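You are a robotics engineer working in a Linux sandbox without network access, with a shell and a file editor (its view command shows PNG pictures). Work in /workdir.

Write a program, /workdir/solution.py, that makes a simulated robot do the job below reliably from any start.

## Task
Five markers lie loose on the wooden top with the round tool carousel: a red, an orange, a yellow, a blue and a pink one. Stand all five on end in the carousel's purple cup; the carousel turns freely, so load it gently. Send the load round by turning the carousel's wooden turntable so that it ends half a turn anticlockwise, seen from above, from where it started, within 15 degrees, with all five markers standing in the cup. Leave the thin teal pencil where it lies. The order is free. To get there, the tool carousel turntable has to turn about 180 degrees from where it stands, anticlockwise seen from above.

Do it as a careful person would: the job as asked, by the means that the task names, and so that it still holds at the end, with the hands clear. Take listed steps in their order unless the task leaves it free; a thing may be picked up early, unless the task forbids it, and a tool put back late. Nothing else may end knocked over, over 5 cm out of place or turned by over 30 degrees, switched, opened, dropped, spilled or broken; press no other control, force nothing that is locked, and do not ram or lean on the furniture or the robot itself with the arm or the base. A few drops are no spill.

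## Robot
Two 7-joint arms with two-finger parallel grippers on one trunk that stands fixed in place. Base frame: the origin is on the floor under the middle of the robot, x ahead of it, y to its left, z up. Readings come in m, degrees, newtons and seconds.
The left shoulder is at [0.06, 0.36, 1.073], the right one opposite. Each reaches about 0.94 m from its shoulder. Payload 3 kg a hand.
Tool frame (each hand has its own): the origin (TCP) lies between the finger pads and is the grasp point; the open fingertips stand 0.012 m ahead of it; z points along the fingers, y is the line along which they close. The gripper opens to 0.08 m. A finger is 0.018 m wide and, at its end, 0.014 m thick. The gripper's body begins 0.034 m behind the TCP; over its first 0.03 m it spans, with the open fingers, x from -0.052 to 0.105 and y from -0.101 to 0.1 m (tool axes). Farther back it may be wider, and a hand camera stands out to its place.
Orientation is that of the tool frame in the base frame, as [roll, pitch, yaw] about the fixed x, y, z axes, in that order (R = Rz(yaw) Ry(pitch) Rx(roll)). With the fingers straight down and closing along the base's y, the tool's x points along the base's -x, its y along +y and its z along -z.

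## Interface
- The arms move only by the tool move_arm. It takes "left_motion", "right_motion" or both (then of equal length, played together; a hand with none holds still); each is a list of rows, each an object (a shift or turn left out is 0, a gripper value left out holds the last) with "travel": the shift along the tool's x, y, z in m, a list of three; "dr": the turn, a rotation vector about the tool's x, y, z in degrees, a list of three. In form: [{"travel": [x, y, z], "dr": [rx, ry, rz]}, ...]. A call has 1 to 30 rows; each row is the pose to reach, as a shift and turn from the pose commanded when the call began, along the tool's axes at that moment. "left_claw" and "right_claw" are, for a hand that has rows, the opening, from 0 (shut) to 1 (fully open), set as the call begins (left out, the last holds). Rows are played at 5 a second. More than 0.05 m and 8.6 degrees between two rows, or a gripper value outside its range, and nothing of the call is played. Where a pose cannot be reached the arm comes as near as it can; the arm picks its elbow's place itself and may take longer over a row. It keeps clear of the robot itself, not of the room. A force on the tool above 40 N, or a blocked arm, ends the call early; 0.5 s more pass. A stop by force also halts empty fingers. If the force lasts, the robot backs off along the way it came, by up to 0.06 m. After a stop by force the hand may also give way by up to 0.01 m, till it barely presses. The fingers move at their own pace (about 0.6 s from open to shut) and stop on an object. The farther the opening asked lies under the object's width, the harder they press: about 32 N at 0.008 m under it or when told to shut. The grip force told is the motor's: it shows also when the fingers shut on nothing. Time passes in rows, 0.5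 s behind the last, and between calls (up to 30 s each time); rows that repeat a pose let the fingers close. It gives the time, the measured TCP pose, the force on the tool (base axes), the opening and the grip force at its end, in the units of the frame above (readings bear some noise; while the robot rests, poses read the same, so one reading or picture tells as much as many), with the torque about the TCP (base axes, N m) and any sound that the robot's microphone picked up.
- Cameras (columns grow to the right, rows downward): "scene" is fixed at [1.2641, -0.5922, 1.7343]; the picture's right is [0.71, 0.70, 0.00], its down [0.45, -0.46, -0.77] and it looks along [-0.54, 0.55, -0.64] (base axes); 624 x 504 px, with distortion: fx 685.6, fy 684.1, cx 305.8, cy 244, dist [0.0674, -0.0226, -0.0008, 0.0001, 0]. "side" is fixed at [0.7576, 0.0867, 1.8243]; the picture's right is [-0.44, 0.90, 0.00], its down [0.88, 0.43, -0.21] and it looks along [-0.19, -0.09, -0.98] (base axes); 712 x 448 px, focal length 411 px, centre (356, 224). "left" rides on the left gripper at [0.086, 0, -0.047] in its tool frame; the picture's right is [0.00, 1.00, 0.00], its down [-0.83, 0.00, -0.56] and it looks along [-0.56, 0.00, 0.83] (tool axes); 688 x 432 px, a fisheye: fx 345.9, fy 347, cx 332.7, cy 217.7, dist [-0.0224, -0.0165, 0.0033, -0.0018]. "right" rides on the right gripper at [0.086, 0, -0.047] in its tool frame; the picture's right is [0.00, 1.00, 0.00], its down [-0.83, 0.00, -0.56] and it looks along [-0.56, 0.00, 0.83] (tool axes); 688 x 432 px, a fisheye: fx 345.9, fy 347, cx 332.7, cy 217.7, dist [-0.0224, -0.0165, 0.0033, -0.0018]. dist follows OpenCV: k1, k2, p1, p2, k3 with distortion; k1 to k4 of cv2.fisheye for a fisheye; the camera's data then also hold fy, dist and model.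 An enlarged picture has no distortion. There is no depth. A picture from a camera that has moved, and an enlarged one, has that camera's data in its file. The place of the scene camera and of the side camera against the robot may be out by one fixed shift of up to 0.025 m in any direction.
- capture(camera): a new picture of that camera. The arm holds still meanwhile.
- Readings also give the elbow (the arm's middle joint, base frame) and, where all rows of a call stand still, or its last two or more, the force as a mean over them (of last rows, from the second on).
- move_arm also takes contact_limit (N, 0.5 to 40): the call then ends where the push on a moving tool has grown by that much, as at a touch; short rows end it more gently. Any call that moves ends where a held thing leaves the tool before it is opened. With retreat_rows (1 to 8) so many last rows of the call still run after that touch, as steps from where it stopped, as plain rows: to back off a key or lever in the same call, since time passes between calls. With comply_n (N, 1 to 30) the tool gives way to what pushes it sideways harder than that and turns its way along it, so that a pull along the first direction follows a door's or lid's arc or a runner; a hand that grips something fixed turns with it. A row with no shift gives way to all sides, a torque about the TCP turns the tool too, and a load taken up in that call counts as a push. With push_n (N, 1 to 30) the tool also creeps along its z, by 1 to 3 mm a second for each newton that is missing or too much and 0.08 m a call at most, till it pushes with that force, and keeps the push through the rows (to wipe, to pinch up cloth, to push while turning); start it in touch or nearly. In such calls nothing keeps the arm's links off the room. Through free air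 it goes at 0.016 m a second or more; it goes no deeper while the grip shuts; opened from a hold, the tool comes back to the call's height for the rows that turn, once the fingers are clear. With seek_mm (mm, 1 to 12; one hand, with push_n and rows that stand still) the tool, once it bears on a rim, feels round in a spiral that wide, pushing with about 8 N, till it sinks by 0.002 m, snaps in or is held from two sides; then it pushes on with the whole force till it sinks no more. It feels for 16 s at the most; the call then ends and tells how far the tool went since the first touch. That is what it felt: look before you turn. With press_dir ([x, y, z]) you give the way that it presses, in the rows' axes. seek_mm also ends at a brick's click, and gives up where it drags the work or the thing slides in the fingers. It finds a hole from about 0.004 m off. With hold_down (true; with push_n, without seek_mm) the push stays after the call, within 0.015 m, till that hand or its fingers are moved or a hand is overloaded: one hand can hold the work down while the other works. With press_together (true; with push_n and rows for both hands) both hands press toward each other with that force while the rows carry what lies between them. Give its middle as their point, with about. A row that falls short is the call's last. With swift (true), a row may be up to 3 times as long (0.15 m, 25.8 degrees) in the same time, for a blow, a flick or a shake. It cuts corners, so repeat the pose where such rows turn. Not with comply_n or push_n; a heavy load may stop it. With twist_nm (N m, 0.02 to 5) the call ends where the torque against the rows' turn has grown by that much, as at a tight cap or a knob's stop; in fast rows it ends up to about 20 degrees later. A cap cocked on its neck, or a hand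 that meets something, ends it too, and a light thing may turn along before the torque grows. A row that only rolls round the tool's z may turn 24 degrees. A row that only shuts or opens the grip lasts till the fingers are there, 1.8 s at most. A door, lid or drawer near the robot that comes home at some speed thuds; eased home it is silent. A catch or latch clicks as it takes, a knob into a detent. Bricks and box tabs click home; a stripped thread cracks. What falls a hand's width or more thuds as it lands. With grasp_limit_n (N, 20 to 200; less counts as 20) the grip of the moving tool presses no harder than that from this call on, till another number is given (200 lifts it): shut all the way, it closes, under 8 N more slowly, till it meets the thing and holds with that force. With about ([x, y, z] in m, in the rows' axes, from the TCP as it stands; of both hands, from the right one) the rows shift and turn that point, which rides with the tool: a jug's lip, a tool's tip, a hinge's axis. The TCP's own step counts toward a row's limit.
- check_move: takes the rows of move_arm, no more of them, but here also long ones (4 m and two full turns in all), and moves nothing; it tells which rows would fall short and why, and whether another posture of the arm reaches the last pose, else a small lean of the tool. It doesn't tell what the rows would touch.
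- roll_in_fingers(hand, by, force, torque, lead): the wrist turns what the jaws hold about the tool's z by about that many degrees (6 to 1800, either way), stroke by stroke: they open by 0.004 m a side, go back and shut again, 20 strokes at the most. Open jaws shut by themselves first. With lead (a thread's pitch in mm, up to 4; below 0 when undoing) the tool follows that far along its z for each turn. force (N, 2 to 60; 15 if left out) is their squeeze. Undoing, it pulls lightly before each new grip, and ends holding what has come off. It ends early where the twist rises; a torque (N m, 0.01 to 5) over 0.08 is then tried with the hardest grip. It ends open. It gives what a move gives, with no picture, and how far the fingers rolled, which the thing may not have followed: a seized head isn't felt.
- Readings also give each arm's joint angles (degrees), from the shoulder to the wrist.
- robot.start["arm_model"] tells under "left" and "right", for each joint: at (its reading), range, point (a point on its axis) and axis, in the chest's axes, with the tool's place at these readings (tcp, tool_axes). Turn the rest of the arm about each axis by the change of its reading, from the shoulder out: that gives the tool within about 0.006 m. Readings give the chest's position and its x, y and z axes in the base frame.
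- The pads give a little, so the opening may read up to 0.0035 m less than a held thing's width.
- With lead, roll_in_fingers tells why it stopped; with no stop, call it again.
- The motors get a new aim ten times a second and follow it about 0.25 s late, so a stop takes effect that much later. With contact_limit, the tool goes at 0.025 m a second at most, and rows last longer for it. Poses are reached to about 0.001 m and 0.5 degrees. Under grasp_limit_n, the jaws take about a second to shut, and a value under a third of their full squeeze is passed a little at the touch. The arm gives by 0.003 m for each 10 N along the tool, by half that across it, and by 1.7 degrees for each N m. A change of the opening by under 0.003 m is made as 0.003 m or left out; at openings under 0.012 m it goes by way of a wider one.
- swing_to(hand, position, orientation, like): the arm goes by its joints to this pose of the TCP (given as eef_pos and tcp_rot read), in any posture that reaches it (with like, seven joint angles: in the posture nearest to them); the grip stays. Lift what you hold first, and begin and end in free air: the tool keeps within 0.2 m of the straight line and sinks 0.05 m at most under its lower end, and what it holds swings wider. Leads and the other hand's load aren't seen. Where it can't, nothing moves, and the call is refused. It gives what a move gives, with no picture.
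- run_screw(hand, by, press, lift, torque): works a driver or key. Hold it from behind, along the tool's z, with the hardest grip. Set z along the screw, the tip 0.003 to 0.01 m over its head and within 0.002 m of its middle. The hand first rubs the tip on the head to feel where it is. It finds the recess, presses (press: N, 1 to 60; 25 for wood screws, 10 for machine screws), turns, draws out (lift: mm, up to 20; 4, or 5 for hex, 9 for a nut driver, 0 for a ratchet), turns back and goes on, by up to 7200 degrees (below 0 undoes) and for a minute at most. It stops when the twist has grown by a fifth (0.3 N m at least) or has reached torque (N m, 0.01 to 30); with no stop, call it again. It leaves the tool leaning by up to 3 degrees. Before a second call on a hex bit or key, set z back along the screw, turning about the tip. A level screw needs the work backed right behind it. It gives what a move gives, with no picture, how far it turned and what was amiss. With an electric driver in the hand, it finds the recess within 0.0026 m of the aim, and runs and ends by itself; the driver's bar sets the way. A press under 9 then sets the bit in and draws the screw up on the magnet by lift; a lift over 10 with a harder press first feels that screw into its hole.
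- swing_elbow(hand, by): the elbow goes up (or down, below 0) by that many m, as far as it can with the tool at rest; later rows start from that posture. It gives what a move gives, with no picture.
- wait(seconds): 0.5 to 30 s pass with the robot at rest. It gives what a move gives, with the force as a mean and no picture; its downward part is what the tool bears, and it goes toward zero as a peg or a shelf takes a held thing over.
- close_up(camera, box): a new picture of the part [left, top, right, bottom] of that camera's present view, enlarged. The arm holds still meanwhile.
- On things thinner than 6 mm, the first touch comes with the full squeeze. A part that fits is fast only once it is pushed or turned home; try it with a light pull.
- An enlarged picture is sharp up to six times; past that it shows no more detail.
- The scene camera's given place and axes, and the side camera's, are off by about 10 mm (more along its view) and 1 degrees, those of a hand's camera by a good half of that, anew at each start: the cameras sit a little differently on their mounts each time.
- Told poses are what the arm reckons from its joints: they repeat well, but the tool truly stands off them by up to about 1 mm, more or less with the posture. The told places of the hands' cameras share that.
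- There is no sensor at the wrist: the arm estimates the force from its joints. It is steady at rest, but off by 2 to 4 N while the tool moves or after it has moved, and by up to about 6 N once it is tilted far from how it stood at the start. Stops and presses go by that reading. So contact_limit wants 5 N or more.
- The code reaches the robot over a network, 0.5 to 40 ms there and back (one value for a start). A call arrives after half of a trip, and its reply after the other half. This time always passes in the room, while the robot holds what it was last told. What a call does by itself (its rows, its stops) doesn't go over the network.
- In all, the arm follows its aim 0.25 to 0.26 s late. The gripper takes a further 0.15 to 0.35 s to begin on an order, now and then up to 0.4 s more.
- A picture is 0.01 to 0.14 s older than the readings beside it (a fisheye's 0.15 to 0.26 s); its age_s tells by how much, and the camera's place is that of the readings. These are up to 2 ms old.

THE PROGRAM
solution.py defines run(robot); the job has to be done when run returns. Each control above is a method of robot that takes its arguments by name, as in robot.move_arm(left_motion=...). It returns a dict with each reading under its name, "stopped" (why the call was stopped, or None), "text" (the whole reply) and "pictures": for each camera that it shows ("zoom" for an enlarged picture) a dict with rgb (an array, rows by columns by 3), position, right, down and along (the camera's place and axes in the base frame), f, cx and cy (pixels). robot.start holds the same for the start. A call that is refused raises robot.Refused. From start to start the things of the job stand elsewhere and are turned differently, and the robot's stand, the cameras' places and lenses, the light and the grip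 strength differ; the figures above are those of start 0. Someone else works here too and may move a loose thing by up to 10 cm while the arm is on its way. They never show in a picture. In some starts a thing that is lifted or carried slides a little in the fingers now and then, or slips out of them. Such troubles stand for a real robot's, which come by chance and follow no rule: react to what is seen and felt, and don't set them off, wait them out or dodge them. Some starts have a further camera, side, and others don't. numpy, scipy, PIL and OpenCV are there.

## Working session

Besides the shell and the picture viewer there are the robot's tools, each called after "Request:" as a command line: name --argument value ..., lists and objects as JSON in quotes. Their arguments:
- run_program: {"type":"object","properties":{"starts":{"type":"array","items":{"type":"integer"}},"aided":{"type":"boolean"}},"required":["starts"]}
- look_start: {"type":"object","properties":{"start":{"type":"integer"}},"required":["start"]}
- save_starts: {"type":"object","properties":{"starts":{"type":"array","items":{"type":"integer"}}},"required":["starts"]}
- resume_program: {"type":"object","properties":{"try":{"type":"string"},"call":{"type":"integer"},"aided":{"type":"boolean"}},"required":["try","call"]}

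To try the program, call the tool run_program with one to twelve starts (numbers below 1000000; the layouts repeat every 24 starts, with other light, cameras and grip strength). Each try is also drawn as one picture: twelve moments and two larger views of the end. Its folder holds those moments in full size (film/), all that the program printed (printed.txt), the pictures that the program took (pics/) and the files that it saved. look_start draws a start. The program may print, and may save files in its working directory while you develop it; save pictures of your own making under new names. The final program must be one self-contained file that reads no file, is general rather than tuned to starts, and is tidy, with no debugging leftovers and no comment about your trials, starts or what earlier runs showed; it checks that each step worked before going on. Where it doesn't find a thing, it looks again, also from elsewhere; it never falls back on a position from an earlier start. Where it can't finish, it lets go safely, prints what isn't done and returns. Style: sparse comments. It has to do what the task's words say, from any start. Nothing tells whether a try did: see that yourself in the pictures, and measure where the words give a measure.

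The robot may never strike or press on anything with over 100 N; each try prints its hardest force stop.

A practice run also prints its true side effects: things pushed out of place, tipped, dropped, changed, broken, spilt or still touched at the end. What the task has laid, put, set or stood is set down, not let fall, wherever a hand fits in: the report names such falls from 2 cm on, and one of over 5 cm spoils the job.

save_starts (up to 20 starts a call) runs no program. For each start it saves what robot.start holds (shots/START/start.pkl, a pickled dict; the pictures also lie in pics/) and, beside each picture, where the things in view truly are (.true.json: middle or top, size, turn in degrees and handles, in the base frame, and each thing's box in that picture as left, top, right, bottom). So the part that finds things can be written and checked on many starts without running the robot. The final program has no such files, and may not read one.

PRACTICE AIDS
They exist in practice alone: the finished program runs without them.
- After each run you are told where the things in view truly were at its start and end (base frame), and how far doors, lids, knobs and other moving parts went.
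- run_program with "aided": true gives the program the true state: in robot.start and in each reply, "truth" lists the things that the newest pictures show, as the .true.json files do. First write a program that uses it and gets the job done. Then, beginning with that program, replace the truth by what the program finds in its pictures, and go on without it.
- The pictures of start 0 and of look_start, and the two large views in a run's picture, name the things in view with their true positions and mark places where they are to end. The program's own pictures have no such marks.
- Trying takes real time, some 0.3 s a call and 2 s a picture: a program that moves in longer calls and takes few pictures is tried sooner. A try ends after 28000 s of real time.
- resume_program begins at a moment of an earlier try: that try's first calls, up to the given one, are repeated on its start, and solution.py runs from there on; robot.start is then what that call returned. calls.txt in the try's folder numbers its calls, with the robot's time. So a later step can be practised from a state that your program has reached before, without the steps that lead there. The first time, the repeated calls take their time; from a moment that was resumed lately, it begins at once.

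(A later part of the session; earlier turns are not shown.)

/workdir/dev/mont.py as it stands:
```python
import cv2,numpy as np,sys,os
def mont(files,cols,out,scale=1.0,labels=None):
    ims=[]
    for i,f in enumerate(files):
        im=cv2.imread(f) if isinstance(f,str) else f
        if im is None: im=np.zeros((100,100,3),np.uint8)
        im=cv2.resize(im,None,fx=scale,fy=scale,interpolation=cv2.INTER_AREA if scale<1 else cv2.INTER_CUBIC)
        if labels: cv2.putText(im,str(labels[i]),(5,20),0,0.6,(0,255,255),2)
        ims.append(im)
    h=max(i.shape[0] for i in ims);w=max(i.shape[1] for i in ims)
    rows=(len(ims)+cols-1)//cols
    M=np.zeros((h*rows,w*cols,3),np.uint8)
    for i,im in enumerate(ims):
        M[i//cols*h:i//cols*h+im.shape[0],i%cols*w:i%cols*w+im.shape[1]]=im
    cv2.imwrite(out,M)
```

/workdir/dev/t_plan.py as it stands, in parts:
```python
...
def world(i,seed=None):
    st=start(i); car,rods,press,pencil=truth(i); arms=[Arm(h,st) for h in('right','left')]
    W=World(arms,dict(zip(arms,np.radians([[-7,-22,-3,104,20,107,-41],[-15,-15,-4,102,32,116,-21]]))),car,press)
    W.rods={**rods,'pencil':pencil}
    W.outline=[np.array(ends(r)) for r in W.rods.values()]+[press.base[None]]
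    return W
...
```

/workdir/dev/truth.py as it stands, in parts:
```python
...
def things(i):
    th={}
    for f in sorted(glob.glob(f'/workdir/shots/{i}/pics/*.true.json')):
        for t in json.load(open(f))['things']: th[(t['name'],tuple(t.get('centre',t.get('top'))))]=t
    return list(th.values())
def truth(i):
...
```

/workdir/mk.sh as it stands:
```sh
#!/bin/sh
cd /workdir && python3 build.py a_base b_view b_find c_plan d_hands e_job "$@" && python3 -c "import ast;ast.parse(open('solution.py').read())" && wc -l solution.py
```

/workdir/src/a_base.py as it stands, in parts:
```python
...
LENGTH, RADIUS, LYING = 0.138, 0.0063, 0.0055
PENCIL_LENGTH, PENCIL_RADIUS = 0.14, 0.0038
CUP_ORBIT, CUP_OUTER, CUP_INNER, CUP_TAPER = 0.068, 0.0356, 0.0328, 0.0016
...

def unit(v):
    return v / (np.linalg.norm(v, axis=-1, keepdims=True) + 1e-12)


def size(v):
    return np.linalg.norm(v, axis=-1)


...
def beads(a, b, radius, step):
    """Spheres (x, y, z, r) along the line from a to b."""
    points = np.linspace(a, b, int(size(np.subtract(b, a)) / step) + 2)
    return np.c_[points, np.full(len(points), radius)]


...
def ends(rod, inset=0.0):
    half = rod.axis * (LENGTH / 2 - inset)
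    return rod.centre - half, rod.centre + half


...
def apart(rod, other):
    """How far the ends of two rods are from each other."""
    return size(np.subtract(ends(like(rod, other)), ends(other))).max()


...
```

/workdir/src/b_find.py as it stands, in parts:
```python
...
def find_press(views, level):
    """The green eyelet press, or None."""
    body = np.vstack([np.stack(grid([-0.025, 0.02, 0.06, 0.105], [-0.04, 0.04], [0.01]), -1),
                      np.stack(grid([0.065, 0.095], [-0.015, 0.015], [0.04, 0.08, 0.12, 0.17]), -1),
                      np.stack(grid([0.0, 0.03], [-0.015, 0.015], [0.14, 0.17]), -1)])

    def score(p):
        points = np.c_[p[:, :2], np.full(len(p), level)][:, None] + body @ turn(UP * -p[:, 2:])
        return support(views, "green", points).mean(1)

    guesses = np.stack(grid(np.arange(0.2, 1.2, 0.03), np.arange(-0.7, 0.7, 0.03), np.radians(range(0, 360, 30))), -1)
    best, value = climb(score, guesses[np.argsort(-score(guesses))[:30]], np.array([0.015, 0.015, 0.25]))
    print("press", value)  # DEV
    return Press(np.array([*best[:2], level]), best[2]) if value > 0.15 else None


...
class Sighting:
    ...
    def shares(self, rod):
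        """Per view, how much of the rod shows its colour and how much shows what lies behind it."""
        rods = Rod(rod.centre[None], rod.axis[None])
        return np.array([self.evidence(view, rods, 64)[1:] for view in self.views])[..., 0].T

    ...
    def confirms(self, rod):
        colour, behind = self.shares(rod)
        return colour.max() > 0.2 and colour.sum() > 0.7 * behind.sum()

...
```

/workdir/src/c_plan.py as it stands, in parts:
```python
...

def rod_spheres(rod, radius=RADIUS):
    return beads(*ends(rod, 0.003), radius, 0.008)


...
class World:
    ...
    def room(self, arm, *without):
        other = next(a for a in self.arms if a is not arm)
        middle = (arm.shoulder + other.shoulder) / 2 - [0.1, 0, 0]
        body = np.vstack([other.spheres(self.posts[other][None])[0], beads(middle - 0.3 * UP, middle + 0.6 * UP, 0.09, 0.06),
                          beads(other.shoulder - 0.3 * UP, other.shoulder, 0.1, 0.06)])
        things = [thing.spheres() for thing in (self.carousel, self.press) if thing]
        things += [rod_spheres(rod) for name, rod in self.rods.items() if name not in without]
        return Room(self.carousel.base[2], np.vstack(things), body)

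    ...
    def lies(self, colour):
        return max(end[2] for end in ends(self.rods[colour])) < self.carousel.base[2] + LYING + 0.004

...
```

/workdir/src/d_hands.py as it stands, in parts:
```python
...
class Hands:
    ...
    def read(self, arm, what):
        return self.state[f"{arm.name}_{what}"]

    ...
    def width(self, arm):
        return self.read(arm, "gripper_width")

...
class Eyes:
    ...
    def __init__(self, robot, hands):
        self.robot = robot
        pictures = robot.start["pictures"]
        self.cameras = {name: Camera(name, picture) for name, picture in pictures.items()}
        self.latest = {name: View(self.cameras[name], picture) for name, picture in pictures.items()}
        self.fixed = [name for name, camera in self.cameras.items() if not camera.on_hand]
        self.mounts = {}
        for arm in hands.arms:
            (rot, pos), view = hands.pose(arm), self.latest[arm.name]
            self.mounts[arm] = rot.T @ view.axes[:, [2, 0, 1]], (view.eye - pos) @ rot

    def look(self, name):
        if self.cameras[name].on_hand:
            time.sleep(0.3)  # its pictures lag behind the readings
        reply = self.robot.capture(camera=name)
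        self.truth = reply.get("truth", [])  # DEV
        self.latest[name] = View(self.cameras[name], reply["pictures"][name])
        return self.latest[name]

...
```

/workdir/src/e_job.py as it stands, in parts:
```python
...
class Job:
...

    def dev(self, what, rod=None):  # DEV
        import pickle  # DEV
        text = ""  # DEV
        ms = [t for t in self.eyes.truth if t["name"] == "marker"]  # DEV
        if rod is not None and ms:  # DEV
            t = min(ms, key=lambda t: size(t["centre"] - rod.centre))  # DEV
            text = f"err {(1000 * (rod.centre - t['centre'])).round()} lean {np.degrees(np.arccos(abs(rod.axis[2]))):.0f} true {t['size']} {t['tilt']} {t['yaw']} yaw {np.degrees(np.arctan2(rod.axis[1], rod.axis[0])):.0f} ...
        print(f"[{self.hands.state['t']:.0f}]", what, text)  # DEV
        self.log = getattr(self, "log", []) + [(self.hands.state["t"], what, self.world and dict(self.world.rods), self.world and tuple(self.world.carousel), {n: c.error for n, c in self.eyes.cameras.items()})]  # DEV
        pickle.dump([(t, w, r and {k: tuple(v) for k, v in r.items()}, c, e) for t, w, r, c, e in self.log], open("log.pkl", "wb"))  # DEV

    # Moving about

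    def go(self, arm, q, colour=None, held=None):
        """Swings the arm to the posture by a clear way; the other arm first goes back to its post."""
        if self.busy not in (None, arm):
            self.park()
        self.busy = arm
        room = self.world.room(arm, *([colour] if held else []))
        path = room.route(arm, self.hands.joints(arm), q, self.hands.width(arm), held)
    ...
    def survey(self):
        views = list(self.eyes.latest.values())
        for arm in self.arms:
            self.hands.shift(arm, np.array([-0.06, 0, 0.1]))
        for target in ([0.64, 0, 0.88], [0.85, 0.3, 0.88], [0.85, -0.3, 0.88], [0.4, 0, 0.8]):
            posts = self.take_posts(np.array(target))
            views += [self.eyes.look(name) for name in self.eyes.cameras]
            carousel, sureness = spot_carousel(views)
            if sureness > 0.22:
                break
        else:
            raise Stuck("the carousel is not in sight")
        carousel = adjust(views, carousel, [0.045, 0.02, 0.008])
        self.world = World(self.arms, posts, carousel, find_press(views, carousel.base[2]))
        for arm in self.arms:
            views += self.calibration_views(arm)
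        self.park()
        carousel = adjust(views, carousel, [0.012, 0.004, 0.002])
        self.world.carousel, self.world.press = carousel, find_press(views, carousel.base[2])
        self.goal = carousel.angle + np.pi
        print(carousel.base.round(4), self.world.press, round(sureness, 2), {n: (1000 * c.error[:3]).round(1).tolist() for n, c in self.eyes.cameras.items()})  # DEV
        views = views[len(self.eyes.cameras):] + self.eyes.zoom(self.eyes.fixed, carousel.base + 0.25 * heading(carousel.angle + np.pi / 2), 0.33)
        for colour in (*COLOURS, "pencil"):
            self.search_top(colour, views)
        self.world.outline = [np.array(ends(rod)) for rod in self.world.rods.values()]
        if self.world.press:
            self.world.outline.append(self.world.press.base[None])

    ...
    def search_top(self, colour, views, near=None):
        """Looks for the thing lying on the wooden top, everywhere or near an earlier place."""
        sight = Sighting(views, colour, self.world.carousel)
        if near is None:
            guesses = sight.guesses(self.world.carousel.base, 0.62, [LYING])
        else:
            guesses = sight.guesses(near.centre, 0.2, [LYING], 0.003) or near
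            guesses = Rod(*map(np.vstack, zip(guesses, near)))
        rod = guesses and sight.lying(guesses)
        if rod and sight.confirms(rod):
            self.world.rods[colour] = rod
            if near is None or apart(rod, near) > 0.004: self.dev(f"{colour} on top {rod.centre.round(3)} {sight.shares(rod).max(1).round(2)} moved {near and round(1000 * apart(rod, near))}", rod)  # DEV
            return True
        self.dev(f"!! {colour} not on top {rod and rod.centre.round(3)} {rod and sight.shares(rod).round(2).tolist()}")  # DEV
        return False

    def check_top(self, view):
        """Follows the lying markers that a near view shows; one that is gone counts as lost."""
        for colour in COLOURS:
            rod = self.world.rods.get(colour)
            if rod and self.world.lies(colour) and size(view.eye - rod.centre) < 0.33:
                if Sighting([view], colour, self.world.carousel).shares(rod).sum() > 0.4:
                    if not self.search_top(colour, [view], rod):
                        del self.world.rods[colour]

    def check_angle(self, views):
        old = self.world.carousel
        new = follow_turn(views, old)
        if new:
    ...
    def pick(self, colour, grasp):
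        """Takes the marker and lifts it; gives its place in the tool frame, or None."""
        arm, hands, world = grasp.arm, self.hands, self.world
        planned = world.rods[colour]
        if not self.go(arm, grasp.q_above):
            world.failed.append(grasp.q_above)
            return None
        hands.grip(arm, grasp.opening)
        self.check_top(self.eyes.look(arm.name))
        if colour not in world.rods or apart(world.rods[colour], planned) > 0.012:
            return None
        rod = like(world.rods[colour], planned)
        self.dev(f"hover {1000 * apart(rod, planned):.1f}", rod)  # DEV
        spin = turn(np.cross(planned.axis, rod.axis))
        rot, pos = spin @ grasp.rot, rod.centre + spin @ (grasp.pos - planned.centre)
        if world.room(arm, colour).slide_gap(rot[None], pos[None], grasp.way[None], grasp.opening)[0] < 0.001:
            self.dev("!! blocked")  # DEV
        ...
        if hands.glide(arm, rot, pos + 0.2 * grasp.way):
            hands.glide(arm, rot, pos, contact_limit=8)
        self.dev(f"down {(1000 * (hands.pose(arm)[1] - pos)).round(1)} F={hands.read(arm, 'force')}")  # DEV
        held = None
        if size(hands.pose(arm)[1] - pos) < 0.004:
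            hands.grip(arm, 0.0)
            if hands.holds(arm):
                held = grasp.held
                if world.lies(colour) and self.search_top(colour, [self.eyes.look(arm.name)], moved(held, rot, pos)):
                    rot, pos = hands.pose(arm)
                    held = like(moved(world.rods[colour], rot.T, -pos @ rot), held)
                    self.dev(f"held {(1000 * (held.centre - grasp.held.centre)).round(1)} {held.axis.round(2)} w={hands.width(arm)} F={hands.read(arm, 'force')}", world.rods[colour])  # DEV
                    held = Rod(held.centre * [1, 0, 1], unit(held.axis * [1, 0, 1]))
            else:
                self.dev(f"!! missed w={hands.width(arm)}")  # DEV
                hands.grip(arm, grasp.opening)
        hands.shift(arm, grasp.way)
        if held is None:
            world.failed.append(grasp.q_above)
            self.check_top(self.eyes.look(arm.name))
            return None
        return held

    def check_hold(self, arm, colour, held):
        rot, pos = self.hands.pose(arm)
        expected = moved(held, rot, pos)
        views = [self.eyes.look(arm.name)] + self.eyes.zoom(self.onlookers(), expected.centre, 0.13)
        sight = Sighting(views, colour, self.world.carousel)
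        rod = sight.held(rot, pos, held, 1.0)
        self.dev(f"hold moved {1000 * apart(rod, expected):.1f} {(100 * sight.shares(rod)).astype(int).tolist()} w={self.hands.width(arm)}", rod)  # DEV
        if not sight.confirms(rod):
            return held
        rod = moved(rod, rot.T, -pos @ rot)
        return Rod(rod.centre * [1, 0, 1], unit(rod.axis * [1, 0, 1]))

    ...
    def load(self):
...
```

Request:
run_program --starts '[8]' --aided true

```text
start 8: the program ran to its end; ended at 140 s after 86 calls; force stops 0; side effects: marker is still touched; picture: runs/008_start8/film.png
truly, at the start (base frame, m): marker middle [0.551, -0.202, 0.856], turned 21.0 degrees; empty carousel cup top [0.406, -0.11, 0.88], turned 0.0 degrees; marker middle [0.662, -0.141, 0.856], turned 75.0 degrees; marker middle [0.616, -0.04, 0.856], turned 180.0 degrees; marker middle [0.616, 0.03, 0.856], turned 180.0 degrees; marker middle [0.616, 0.1, 0.856], turned 180.0 degrees; tool carousel turntable middle [0.407, -0.041, 0.892], turned to 0.0 degrees (shut 0.0, open 360.0); eyelet press lever middle [0.759, 0.264, 1.143], turned to -0.0 degrees (shut 0.0, open 80.0); eyelet press ram middle [0.72, 0.3, 0.968], slid to -0.0 (shut -0.001, open 0.036); leather tag middle [0.61, 0.425, 0.851], turned -91.0 degrees; leather tag middle [0.675, 0.425, 0.851], turned -92.0 degrees; leather tag middle [0.74, 0.426, 0.851], turned -92.0 degrees; colored pencil middle [0.806, 0.0, 0.853], turned 180.0 degrees; reds drawer middle [0.505, -0.09, 0.738], slid to 0.0 (shut 0.0, open 0.256); teaspoon middle [1.03, 0.21, 0.857], turned 180.0 degrees
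truly, at the end (base frame, m): marker middle [0.427, -0.121, 0.949], turned -26.0 degrees; empty carousel cup top [0.406, -0.11, 0.88], turned 0.0 degrees; marker middle [0.421, -0.091, 0.949], turned 30.0 degrees; marker middle [0.616, -0.04, 0.926], turned -180.0 degrees; marker middle [0.616, 0.03, 0.856], turned 180.0 degrees; marker middle [0.616, 0.1, 0.856], turned 180.0 degrees; tool carousel turntable middle [0.407, -0.041, 0.892], turned to -0.0 degrees (shut 0.0, open 360.0); colored pencil middle [0.806, 0.0, 0.853], turned 180.0 degrees; reds drawer middle [0.505, -0.09, 0.738], slid to 0.0 (shut 0.0, open 0.256); tool carousel middle [0.406, -0.042, 0.857], turned 0.0 degrees; eyelet press ram middle [0.72, 0.3, 0.968], slid to -0.0 (shut -0.001, open 0.036); tracing drawer middle [0.955, -0.09, 0.738], slid to 0.0 (shut 0.0, open 0.256); yellows drawer middle [0.505, -0.09, 0.624], slid to 0.0 (shut 0.0, open 0.256); eyelet press lever middle [0.759, 0.264, 1.143], turned to -0.0 degrees (shut 0.0, open 80.0); teaspoon middle [1.03, 0.21, 0.857], turned 180.0 degrees
truly, parts that move: tool carousel turntable turns from 0 (shut) to 360 (open) degrees: 0 at the start, 0 to 0 on the way, -0 at the end; eyelet press lever turns from 0 (shut) to 80 (open) degrees: -0 at the start, -0 to -0 on the way, -0 at the end; eyelet press ram slides from -1 (shut) to 36 (open) mm: -0 at the start, -0 to -0 on the way, -0 at the end; reds drawer slides from 0 (shut) to 256 (open) mm: 0 at the start, 0 to 0 on the way, 0 at the end; yellows drawer slides from 0 (shut) to 256 (open) mm: 0 at the start, 0 to 0 on the way, 0 at the end; tracing drawer slides from 0 (shut) to 256 (open) mm: 0 at the start, 0 to 0 on the way, 0 at the end; prints drawer slides from 0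 (shut) to 256 (open) mm: 0 at the start, 0 to 0 on the way, 0 at the end; greens drawer slides from 0 (shut) to 256 (open) mm: 0 at the start, 0 to 0 on the way, 0 at the end
.013, 0.011] 0 180.0 yaw 0
[94] hover 1.8 err [ 1. -1. -0.] lean 90 true [0.138, 0.013, 0.011] 0 21.0 yaw -158
[97] down [-0.3  0.1  0.3] F=[1.5, -0.2, 1.6] 
[99] held [-0.3  0.2  0.2] [0.71 0.   0.71] w=0.0122 F=[0.8, 0.1, 1.7] err [ 1.  0. -0.] lean 90 true [0.138, 0.013, 0.011] 1 21.0 yaw -158
[101] place 0.8 [ 21. -10. 101.] of 41 
[106] hold moved 4.1 [[59, 0, 21, 71], [23, 10, 14, 9]] w=0.0122 err [ 2. -1.  1.] lean 7 true [0.138, 0.013, 0.011] 97 -18.0 yaw 158
[106] place 0.8 [ 21. -10. 101.] of 40 
[122]   red in cup True [[40, 52, 44, 47, 18], [5, 3, 3, 18, 10]] moved 5 err [ 1. -0.  0.] lean 10 true [0.138, 0.013, 0.011] 99 -26.0 yaw -27
[122]   orange in cup True [[39, 19, 40, 21, 43], [10, 40, 14, 46, 3]] moved 6 err [ 4. -2.  0.] lean 10 true [0.138, 0.013, 0.011] 96 30.0 yaw 41
[122] == yellow right A27 direct=True open=0.032 cost=0.7 
[134] pink on top [0.612 0.104 0.856] [0.73 0.05] moved 9 err [-4.  4. -0.] lean 90 true [0.138, 0.013, 0.011] 0 180.0 yaw -179
[134] hover 3.3 err [-4.  0. -0.] lean 90 true [0.138, 0.013, 0.011] 0 180.0 yaw -180
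[137] down [-0.1  0.   0.1] F=[0.3, -0.6, 2.2] 
[138] yellow on top [ 0.49  -0.038  0.856] [0.44 0.47] moved 122 err [-126.    2.   -0.] lean 90 true [0.138, 0.013, 0.011] 1 -180.0 yaw -2
[138] held [-108.3   -2.2   56. ] [-0.89 -0.04  0.46] w=0.012 F=[0.8, -0.9, 1.2] err [-126.    2.   -0.] lean 90 true [0.138, 0.013, 0.011] 1 -180.0 yaw -2
[140] place 0.4 [-11.  20. 101.] of 100 
[140] !! no route 
[140] place 0.5 [-11.  20. 101.] of 100 
[140] !! no route 
[140] place 0.5 [-11.  20. 101.] of 100 
[140] !! no route 
[140] place 0.5 [-11.  20. 101.] of 100 
[140] !! no route 
[140] place 0.5 [-11.  20. 101.] of 100 
[140] !! no route 
[140] place 0.5 [-11.  20. 101.] of 100 
[140] !! no route 
[140] place 0.4 [-11.  20. 101.] of 100 
[140] !! no route 
[140] place 0.3 [131. -68.   5.] of 12 
[140] !! no route 
[140] place 0.3 [181.  57.   5.] of 12 
[140] !! no route 
[140] place 0.3 [156.  32.   5.] of 12 
[140] !! no route 
[140] place 0.5 [156.   7.   5.] of 12 
[140] !! no route 
[140] place 0.3 [131. -68.   5.] of 12 
[140] !! no route 
[140] place 0.3 [181.  57.   5.] of 12 
[140] !! no route 
[140] place 0.3 [156.  32.   5.] of 12 
[140] !! no route 
Stopped: there is no place to put the yellow marker down
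Not done: the yellow marker does not stand in the cup; the blue marker does not stand in the cup; the pink marker does not stand in the cup; the carousel is 180 degrees short of half a turn
```

```bash
cd /workdir; head -50 runs/008_start8/printed.txt; ls runs/008_start8 runs/008_start8/pics | tr '\n' ' '
```

```text
press 0.6759979039275335
press 0.68400229919676
[ 0.4062 -0.0424  0.85  ] Press(base=array([0.71596692, 0.31678275, 0.85004183]), angle=np.float64(-0.19003619058131682)) 0.63 {'scene': [2.8, 1.4, 35.0], 'right': [3.9, 3.7, -4.3], 'left': [2.9, -1.6, -5.8], 'side': [-1.0, -4.0, 6.1]}
[42] red on top [ 0.552 -0.203  0.856] [0.68 0.42] moved None err [ 1. -1. -0.] lean 90 true [0.138, 0.013, 0.011] 0 21.0 yaw 21
[42] orange on top [ 0.665 -0.142  0.856] [0.65 0.55] moved None err [ 3. -1. -0.] lean 90 true [0.138, 0.013, 0.011] 0 75.0 yaw -105
[42] yellow on top [ 0.618 -0.04   0.856] [0.6  0.58] moved None err [ 2. -0. -0.] lean 90 true [0.138, 0.013, 0.011] 0 180.0 yaw -0
[42] blue on top [0.619 0.031 0.856] [0.67 0.4 ] moved None err [ 3.  1. -0.] lean 90 true [0.138, 0.013, 0.011] 0 180.0 yaw -180
[42] pink on top [0.62  0.1   0.856] [0.73 0.09] moved None err [ 4.  0. -0.] lean 90 true [0.138, 0.013, 0.011] 0 180.0 yaw 180
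[42] !! pencil not on top [ 0.82  -0.001  0.853] [[0.6100000143051147, 0.05000000074505806, 0.0, 0.0, 0.0, 0.3700000047683716, 0.0, 0.0, 0.23000000417232513, 0.0, 0.7400000095367432, 0.0], [0.33000001311302185, 0.800000011920929, 0.7400000095367432, 0.009999999776482582, 0.0, 0.5099999904632568, 0.0, 0.0, 0.5400000214576721, 0.0, 0.1899999976158142, 0.009999999776482582]] 
[42] == orange right B45 direct=True open=0.032 cost=0.3 
[59] hover 3.1 err [ 1.  0. -0.] lean 90 true [0.138, 0.013, 0.011] 0 75.0 yaw -105
[62] down [ 0.2  0.1 -0. ] F=[0.9, 0.4, 1.9] 
[64] held [-0.8 -0.1 -1. ] [0.71 0.01 0.71] w=0.0122 F=[1.2, 0.6, 1.1] err [ 2.  3. -0.] lean 90 true [0.138, 0.013, 0.011] 1 74.0 yaw -105
[66] place 0.0 [ 13.  19. 101.] of 57 
[70] hold moved 4.7 [[52, 48, 0, 60], [32, 19, 5, 7]] w=0.0122 err [ 2. -0.  2.] lean 7 true [0.138, 0.013, 0.011] 92 55.0 yaw -111
[70] place 0.0 [ 13.  19. 101.] of 56 
[87]   orange in cup True [[36, 22, 38, 23, 38], [13, 60, 16, 53, 8]] moved 9 err [ 2.  0. -0.] lean 10 true [0.138, 0.013, 0.011] 96 30.0 yaw 27
[87] == red right B45 direct=True open=0.032 cost=0.0 
[94] blue on top [0.614 0.036 0.856] [0.29 0.06] moved 8 err [-2.  6. -0.] lean 90 true [0.138, 0.013, 0.011] 0 180.0 yaw 0
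[94] hover 1.8 err [ 1. -1. -0.] lean 90 true [0.138, 0.013, 0.011] 0 21.0 yaw -158
[97] down [-0.3  0.1  0.3] F=[1.5, -0.2, 1.6] 
[99] held [-0.3  0.2  0.2] [0.71 0.   0.71] w=0.0122 F=[0.8, 0.1, 1.7] err [ 1.  0. -0.] lean 90 true [0.138, 0.013, 0.011] 1 21.0 yaw -158
[101] place 0.8 [ 21. -10. 101.] of 41 
[106] hold moved 4.1 [[59, 0, 21, 71], [23, 10, 14, 9]] w=0.0122 err [ 2. -1.  1.] lean 7 true [0.138, 0.013, 0.011] 97 -18.0 yaw 158
[106] place 0.8 [ 21. -10. 101.] of 40 
[122]   red in cup True [[40, 52, 44, 47, 18], [5, 3, 3, 18, 10]] moved 5 err [ 1. -0.  0.] lean 10 true [0.138, 0.013, 0.011] 99 -26.0 yaw -27
[122]   orange in cup True [[39, 19, 40, 21, 43], [10, 40, 14, 46, 3]] moved 6 err [ 4. -2.  0.] lean 10 true [0.138, 0.013, 0.011] 96 30.0 yaw 41
[122] == yellow right A27 direct=True open=0.032 cost=0.7 
[134] pink on top [0.612 0.104 0.856] [0.73 0.05] moved 9 err [-4.  4. -0.] lean 90 true [0.138, 0.013, 0.011] 0 180.0 yaw -179
[134] hover 3.3 err [-4.  0. -0.] lean 90 true [0.138, 0.013, 0.011] 0 180.0 yaw -180
[137] down [-0.1  0.   0.1] F=[0.3, -0.6, 2.2] 
[138] yellow on top [ 0.49  -0.038  0.856] [0.44 0.47] moved 122 err [-126.    2.   -0.] lean 90 true [0.138, 0.013, 0.011] 1 -180.0 yaw -2
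[138] held [-108.3   -2.2   56. ] [-0.89 -0.04  0.46] w=0.012 F=[0.8, -0.9, 1.2] err [-126.    2.   -0.] lean 90 true [0.138, 0.013, 0.011] 1 -180.0 yaw -2
[140] place 0.4 [-11.  20. 101.] of 100 
[140] !! no route 
[140] place 0.5 [-11.  20. 101.] of 100 
[140] !! no route 
[140] place 0.5 [-11.  20. 101.] of 100 
[140] !! no route 
[140] place 0.5 [-11.  20. 101.] of 100 
[140] !! no route 
[140] place 0.5 [-11.  20. 101.] of 100 
[140] !! no route 
[140] place 0.5 [-11.  20. 101.] of 100 
[140] !! no route 
[140] place 0.4 [-11.  20. 101.] of 100 
[140] !! no route 
[140] place 0.3 [131. -68.   5.] of 12 
[140] !! no route 
[140] place 0.3 [181.  57.   5.] of 12 
runs/008_start8: calls.txt film film.png log.pkl pics printed.txt solution.py  runs/008_start8/pics: 000_left.json 000_left.png 000_right.json 000_right.png 000_scene.json 000_scene.png 000_side.json 000_side.png 006_scene.json 006_scene.png 007_right.json 007_right.png 008_left.json 008_left.png 009_side.json 009_side.png 012_right.json 012_right.png 015_right.json 015_right.png 019_right.json 019_right.png 022_right.json 022_right.png 025_left.json 025_left.png 028_left.json 028_left.png 033_left.json 033_left.png 035_left.json 035_left.png 036_zoom.json 036_zoom.png 038_zoom.json 038_zoom.png 042_right.json 042_right.png 047_right.json 047_right.png 051_right.json 051_right.png 052_zoom.json 052_zoom.png 053_zoom.json 053_zoom.png 054_zoom.json 054_zoom.png 061_right.json 061_right.png 064_right.json 064_right.png 065_zoom.json 065_zoom.png 066_zoom.json 066_zoom.png 067_zoom.json 067_zoom.png 071_right.json 071_right.png 076_right.json 076_right.png 080_right.json 080_right.png 081_zoom.json 081_zoom.png 082_zoom.json 082_zoom.png 083_zoom.json 083_zoom.png 090_right.json 090_right.png 093_right.json 093_right.png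 094_zoom.json 094_zoom.png 095_zoom.json 095_zoom.png 096_zoom.json 096_zoom.png 100_right.json 100_right.png 104_right.json 104_right.png 
```

View /workdir/runs/008_start8/film.png

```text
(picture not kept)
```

```bash
cd /workdir/dev; python3 -c "
from mont import mont
d='../runs/008_start8/pics/'
n=['042_right','047_right','051_right','061_right','064_right','090_right','093_right','100_right','104_right']
mont([d+x+'.png' for x in n],3,'/tmp/m.png',0.8,n)"
```

```text
(no output)
```

View /tmp/m.png

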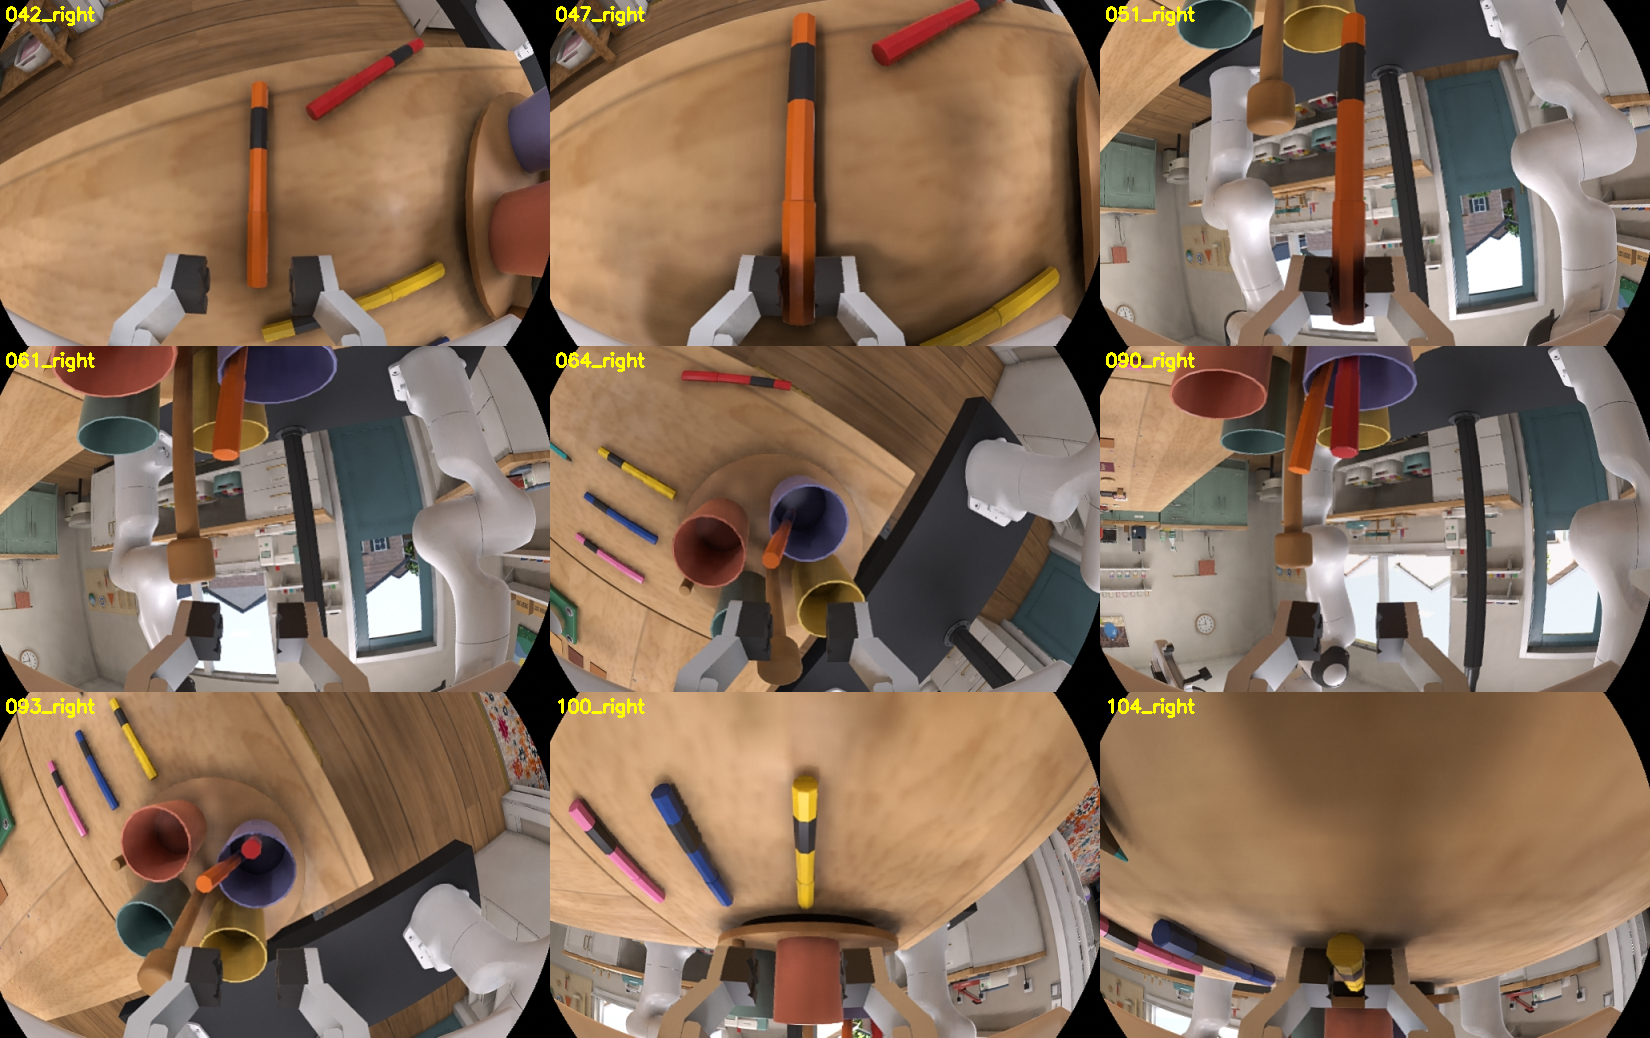

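```bash
cd /workdir; python3 - <<'E'
import re
p='src/e_job.py'; s=open(p).read()
a=s.index('    def dev(self'); b=s.index('    # Moving about')
s=s[:a]+'''    def dev(self, what, *rods):  # DEV
        import pickle  # DEV
        text = ""  # DEV
        ms = [t for t in getattr(self.eyes, "truth", []) if t["name"] == "marker"]  # DEV
        for rod in rods if ms else ():  # DEV
            t = min(ms, key=lambda t: size(t["centre"] - rod.centre))  # DEV
            text += f" err {(1000 * (rod.centre - t['centre'])).round().astype(int).tolist()} lean {np.degrees(np.arccos(abs(rod.axis[2]))):.0f}"  # DEV
        say(f"[{self.hands.state['t']:.0f} {self.eyes.count}]", what, text)  # DEV
        self.log = getattr(self, "log", []) + [(self.hands.state["t"], what, self.world and dict(self.world.rods), self.world and tuple(self.world.carousel), {n: c.error for n, c in self.eyes.cameras.items()}, self.eyes.count, getattr(self.eyes, "truth", []))]  # DEV
        pickle.dump([(t, w, r and {k: tuple(v) for k, v in r.items()}, *c) for t, w, r, *c in self.log], open("log.pkl", "wb"))  # DEV

'''+s[b:]
s=s.replace("        print(carousel.base.round(4), self.world.press, round(sureness, 2),","        say(carousel.base.round(4), self.world.press and self.world.press.base.round(3), round(sureness, 2),")
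a=s.index('                if world.lies(colour) and self.search_top'); b=s.index('            else:\n                self.dev(f"!! missed')
s=s[:a]+s[b:]
s=s.replace('''w={self.hands.width(arm)}", rod)  # DEV
        if not sight.confirms''','''w={self.hands.width(arm)}", expected, rod)  # DEV
        if not sight.confirms''')
s=s.replace("{rod and sight.shares(rod).round(2).tolist()}","{rod and (100 * sight.shares(rod)).astype(int).tolist()}")
open(p,'w').write(s)
p='src/d_hands.py'; s=open(p).read()
s=s.replace('print(','say(').replace('''        self.truth = reply.get("truth", [])  # DEV
        self.latest''','''        self.truth, self.count = reply.get("truth", []), self.count + 1  # DEV
        self.latest''').replace('''                self.truth = reply.get("truth", [])  # DEV''','''                self.truth, self.count = reply.get("truth", []), self.count + 1  # DEV''').replace('''        self.mounts = {}
''','''        self.mounts = {}
        self.count = len(pictures)  # DEV
''')
open(p,'w').write(s)
p='src/b_find.py'; s=open(p).read()
s=s.replace('    print("press", value)  # DEV\n','')
open(p,'w').write(s)
p='src/a_base.py'; s=open(p).read()
s=s.replace('''def unit(v):''','''def say(*what):  # DEV
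    print(*what, file=open("dev.txt", "a"))  # DEV


def unit(v):''')
open(p,'w').write(s)
E
sed -n 1,12p runs/008_start8/calls.txt | cut -c1-200; cat dev/truth.py; python3 -c "
import json;print(json.dumps(json.load(open('shots/8/pics/000_scene.true.json')))[:900])"
```

```text
1 1.9 s move_arm
2 3.6 s move_arm
3 5.5 s swing_to
4 7.2 s swing_to
5 7.2 s capture
6 7.6 s capture
7 8.0 s capture
8 8.1 s capture
9 12.9 s swing_to
10 13.3 s capture
11 18.2 s swing_to
12 18.5 s capture
import json,glob,pickle,sys
sys.path.insert(0,'/workdir/src')
from a_base import *
def things(i):
    th={}
    for f in sorted(glob.glob(f'/workdir/shots/{i}/pics/*.true.json')):
        for t in json.load(open(f))['things']: th[(t['name'],tuple(t.get('centre',t.get('top'))))]=t
    return list(th.values())
def truth(i):
    th=things(i)+things(i%24)
    tt=[t for t in th if 'turntable' in t['name']][0]
    base=np.array([*tt['pivot'][:2],0.85]); h=np.array(tt['handles'][0])-base
    car=Carousel(base,np.radians(round(np.degrees(np.arctan2(h[1],h[0])-0.75*np.pi))))
    ms={tuple(t['centre']):t for t in th if t['name']=='marker'}.values()
    ms=sorted(ms,key=lambda t:-np.array(t['centre'])@heading(car.angle))
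    rods={c:Rod(np.array([*t['centre'][:2],0.8555]),heading(np.radians(t['yaw']))) for c,t in zip(COLOURS,ms)}
    f=heading(car.angle+np.pi/2); l=heading(car.angle+np.pi)
    ram=np.array([t for t in th if 'ram' in t['name']][0]['centre']); ram[2]=0.85
    pencil=Rod(base+0.4*f+0.042*l+UP*0.0035,f)
    return car,rods,Press(ram,car.angle+np.pi/2),pencil
def start(i): return pickle.load(open(f'/workdir/shots/{i}/start.pkl','rb'))
{"time_s": 0.0, "things": [{"name": "marker", "centre": [0.551, -0.202, 0.856], "size": [0.138, 0.013, 0.011], "yaw": 21.0, "tilt": 0, "foot_top_z": [0.85, 0.861], "box": [192, 354, 279, 390]}, {"name": "empty carousel cup", "top": [0.406, -0.11, 0.88], "size": [0.046, 0.046], "yaw": 0.0}, {"name": "marker", "centre": [0.662, -0.141, 0.856], "size": [0.138, 0.013, 0.011], "yaw": 75.0, "tilt": 0, "foot_top_z": [0.85, 0.861], "box": [274, 365, 358, 413]}, {"name": "marker", "centre": [0.616, -0.04, 0.856], "size": [0.138, 0.013, 0.011], "yaw": 180.0, "tilt": 0, "foot_top_z": [0.85, 0.861], "box": [303, 309, 374, 360]}, {"name": "marker", "centre": [0.616, 0.03, 0.856], "size": [0.138, 0.013, 0.011], "yaw": 180.0, "tilt": 0, "foot_top_z": [0.85, 0.861], "box": [331, 287, 401, 334]}, {"name": "marker", "centre": [0.616, 0.1, 0.856], "size": [0.138, 0.013, 0.011], "yaw": 180.0, "tilt": 0, "fo
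```

```bash
cd /workdir/dev; python3 -c "
from truth import *
for i in (8,3,11): print([t for t in things(i) if 'pencil' in t['name']][:1], truth(i)[3])
from mont import mont
d='../runs/008_start8/pics/'
mont([d+'036_zoom.png',d+'038_zoom.png'],2,'/tmp/m.png',1)"
```

```text
[{'name': 'colored pencil', 'centre': [0.806, 0.0, 0.853], 'size': [0.144, 0.008, 0.007], 'yaw': 180.0, 'tilt': 0, 'foot_top_z': [0.85, 0.857]}] Rod(centre=array([0.806 , 0.    , 0.8535]), axis=array([1., 0., 0.]))
[] Rod(centre=array([0.997 , 0.    , 0.8535]), axis=array([1., 0., 0.]))
[{'name': 'colored pencil', 'centre': [0.501, -0.1, 0.853], 'size': [0.144, 0.008, 0.007], 'yaw': 0.0, 'tilt': 0, 'foot_top_z': [0.85, 0.857], 'box': [272, 296, 362, 313]}] Rod(centre=array([ 0.501 , -0.1   ,  0.8535]), axis=array([-1.0000000e+00, -1.2246468e-16,  0.0000000e+00]))
```

View /tmp/m.png

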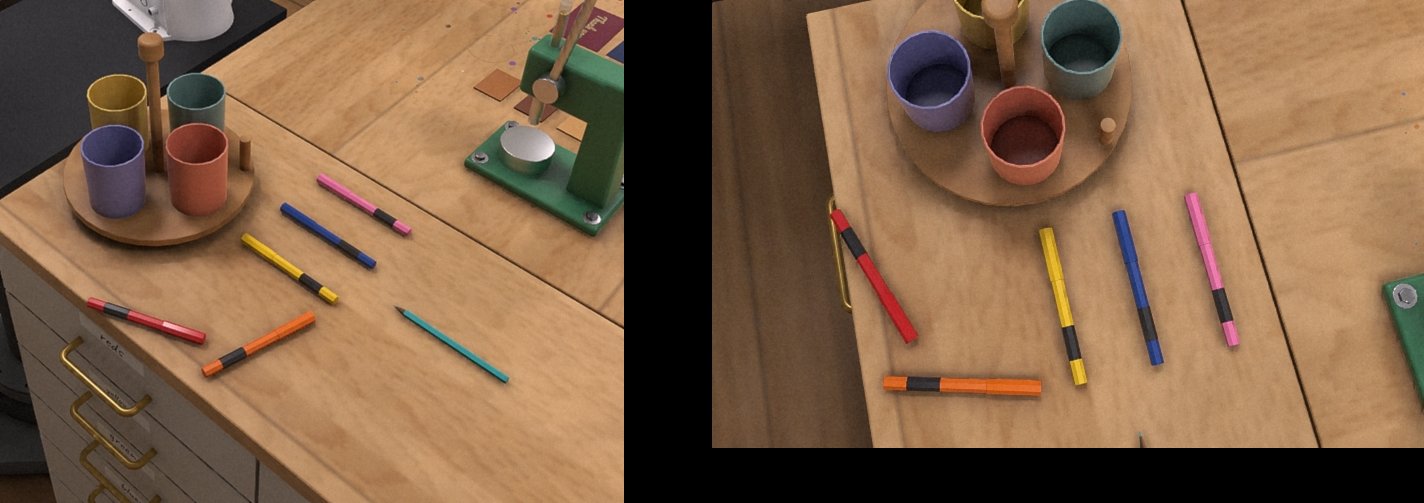

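```bash
cd /workdir; python3 - <<'E'
def sub(p,*pairs):
    s=open(p).read()
    for a,b in zip(pairs[::2],pairs[1::2]):
        assert s.count(a)==1,(p,a,s.count(a))
        s=s.replace(a,b)
    open(p,'w').write(s)
open('dev/ed.py','w').write('''def sub(p,*pairs):
    p='/workdir/src/'+p+'.py'
    s=open(p).read()
    for a,b in zip(pairs[::2],pairs[1::2]):
        assert s.count(a)==1,(p,a,s.count(a))
        s=s.replace(a,b)
    open(p,'w').write(s)
def between(p,a,b,new):
    p='/workdir/src/'+p+'.py'
    s=open(p).read()
    assert s.count(a)==1,(p,a,s.count(a))
    i=s.index(a); j=s.index(b,i+len(a)) if b else len(s)
    open(p,'w').write(s[:i]+new+s[j:])
''')
sub('src/a_base.py','PENCIL_LENGTH, PENCIL_RADIUS = 0.14, 0.0038','PENCIL_LENGTH, PENCIL_RADIUS = 0.128, 0.0038  # without its bare tip')
sub('src/c_plan.py','''def rod_spheres(rod, radius=RADIUS):
    return beads(*ends(rod, 0.003), radius, 0.008)
''','''def rod_spheres(name, rod):
    inset, radius = (-0.008, PENCIL_RADIUS + 0.001) if name == "pencil" else (0.003, RADIUS)
    return beads(*ends(rod, inset), radius, 0.008)
''','[rod_spheres(rod) for name','[rod_spheres(name, rod) for name')
sub('src/b_find.py','colour.sum() > 0.7 * behind.sum()','colour.sum() > 110 * self.radius * behind.sum()')
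sub('src/e_job.py','''    def check_top(self, view):
        """Follows the lying markers that a near view shows; one that is gone counts as lost."""''','''    def check_top(self, view, wanted):
        """Follows the lying markers that a near view shows; one that is gone counts as lost."""''',
'''                        del self.world.rods[colour]

    def check_angle''','''                        del self.world.rods[colour]
                    elif colour != wanted and apart(self.world.rods[colour], rod) < 0.015:
                        self.world.rods[colour] = rod

    def check_angle''')
s=open('src/e_job.py').read().replace('self.check_top(self.eyes.look(arm.name))','self.check_top(self.eyes.look(arm.name), colour)')
open('src/e_job.py','w').write(s)
E
./mk.sh
```

```text
1519 solution.py
```

Request:
run_program --starts '[8,0]' --aided true

```text
start 8: the program ran to its end; ended at 402 s after 268 calls; force stops 0; side effects: none; picture: runs/009_start8/film.png
truly, at the start (base frame, m): marker middle [0.551, -0.202, 0.856], turned 21.0 degrees; empty carousel cup top [0.406, -0.11, 0.88], turned 0.0 degrees; marker middle [0.662, -0.141, 0.856], turned 75.0 degrees; marker middle [0.616, -0.04, 0.856], turned 180.0 degrees; marker middle [0.616, 0.03, 0.856], turned 180.0 degrees; marker middle [0.616, 0.1, 0.856], turned 180.0 degrees; tool carousel turntable middle [0.407, -0.041, 0.892], turned to 0.0 degrees (shut 0.0, open 360.0); eyelet press lever middle [0.759, 0.264, 1.143], turned to -0.0 degrees (shut 0.0, open 80.0); eyelet press ram middle [0.72, 0.3, 0.968], slid to -0.0 (shut -0.001, open 0.036); leather tag middle [0.61, 0.425, 0.851], turned -91.0 degrees; leather tag middle [0.675, 0.425, 0.851], turned -92.0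 degrees; leather tag middle [0.74, 0.426, 0.851], turned -92.0 degrees; colored pencil middle [0.806, 0.0, 0.853], turned 180.0 degrees; reds drawer middle [0.505, -0.09, 0.738], slid to 0.0 (shut 0.0, open 0.256); teaspoon middle [1.03, 0.21, 0.857], turned 180.0 degrees
truly, at the end (base frame, m): marker middle [0.383, 0.034, 0.949], turned 163.0 degrees; empty carousel cup top [0.406, 0.026, 0.88], turned -180.0 degrees; marker middle [0.39, 0.006, 0.949], turned -144.0 degrees; marker middle [0.408, 0.04, 0.943], turned -63.0 degrees; marker middle [0.393, 0.045, 0.948], turned -18.0 degrees; marker middle [0.406, 0.002, 0.949], turned 83.0 degrees; tool carousel turntable middle [0.405, -0.043, 0.892], turned to 180.3 degrees (shut 0.0, open 360.0); eyelet press lever middle [0.759, 0.264, 1.143], turned to -0.0 degrees (shut 0.0, open 80.0); eyelet press ram middle [0.72, 0.3, 0.968], slid to -0.0 (shut -0.001, open 0.036)
truly, parts that move: tool carousel turntable turns from 0 (shut) to 360 (open) degrees: 0 at the start, -6.3 to 180.5 on the way, 180.3 at the end; eyelet press lever turns from 0 (shut) to 80 (open) degrees: -0 at the start, -0 to -0 on the way, -0 at the end; eyelet press ram slides from -1 (shut) to 36 (open) mm: -0 at the start, -0 to -0 on the way, -0 at the end; reds drawer slides from 0 (shut) to 256 (open) mm: 0 at the start, 0 to 0 on the way, 0 at the end; yellows drawer slides from 0 (shut) to 256 (open) mm: 0 at the start, 0 to 0 on the way, 0 at the end; tracing drawer slides from 0 (shut) to 256 (open) mm: 0 at the start, 0 to 0 on the way, 0 at the end; prints drawer slides from 0 (shut) to 256 (open) mm: 0 at the start, 0 to 0 on the way, 0 at the end; greens drawer slides from 0 (shut) to 256 (open) mm: 0 at the start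, 0 to 0 on the way, 0 at the end
Not done: the yellow marker does not stand in the cup; the blue marker does not stand in the cup

start 0: the program ran to its end; ended at 502 s after 341 calls; force stops 0; side effects: none; picture: runs/009_start0/film.png
truly, at the start (base frame, m): marker middle [0.669, -0.154, 0.856], turned -167.0 degrees; empty carousel cup top [0.544, -0.06, 0.88], turned 0.0 degrees; marker middle [0.787, -0.054, 0.856], turned -13.0 degrees; marker middle [0.789, 0.022, 0.856], turned -23.0 degrees; marker middle [0.741, 0.108, 0.856], turned -179.0 degrees; marker middle [0.872, 0.172, 0.856], turned -23.0 degrees; tool carousel turntable middle [0.545, 0.009, 0.892], turned to 0.0 degrees (shut 0.0, open 360.0); eyelet press lever middle [0.809, 0.314, 1.143], turned to -0.0 degrees (shut 0.0, open 80.0); eyelet press ram middle [0.77, 0.35, 0.968], slid to -0.0 (shut -0.001, open 0.036); leather tag middle [0.66, 0.475, 0.851], turned -91.0 degrees; leather tag middle [0.725, 0.475, 0.851], turned -92.0 degrees; leather tag middle [0.79, 0.476, 0.851], turned -92.0 degrees
truly, at the end (base frame, m): marker middle [0.531, 0.055, 0.949], turned 70.0 degrees; empty carousel cup top [0.543, 0.076, 0.88], turned -180.0 degrees; marker middle [0.563, 0.09, 0.949], turned -143.0 degrees; marker middle [0.52, 0.076, 0.949], turned 5.0 degrees; marker middle [0.548, 0.097, 0.948], turned 73.0 degrees; marker middle [0.557, 0.055, 0.949], turned -72.0 degrees; tool carousel turntable middle [0.543, 0.007, 0.892], turned to 180.3 degrees (shut 0.0, open 360.0); eyelet press lever middle [0.809, 0.314, 1.143], turned to -0.0 degrees (shut 0.0, open 80.0)
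truly, parts that move: tool carousel turntable turns from 0 (shut) to 360 (open) degrees: 0 at the start, 0 to 180.3 on the way, 180.3 at the end; eyelet press lever turns from 0 (shut) to 80 (open) degrees: -0 at the start, -0 to -0 on the way, -0 at the end; eyelet press ram slides from -1 (shut) to 36 (open) mm: -0 at the start, -0 to -0 on the way, -0 at the end; reds drawer slides from 0 (shut) to 256 (open) mm: 0 at the start, 0 to 0 on the way, 0 at the end; yellows drawer slides from 0 (shut) to 256 (open) mm: 0 at the start, 0 to 0 on the way, 0 at the end; tracing drawer slides from 0 (shut) to 256 (open) mm: 0 at the start, 0 to 0 on the way, 0 at the end; prints drawer slides from 0 (shut) to 256 (open) mm: 0 at the start, 0 to 0 on the way, 0 at the end; greens drawer slides from 0 (shut) to 256 (open) mm: 0 at the start, 0 to 0 on the way, 0 at the end
Not done: the yellow marker does not stand in the cup; the blue marker does not stand in the cup
```

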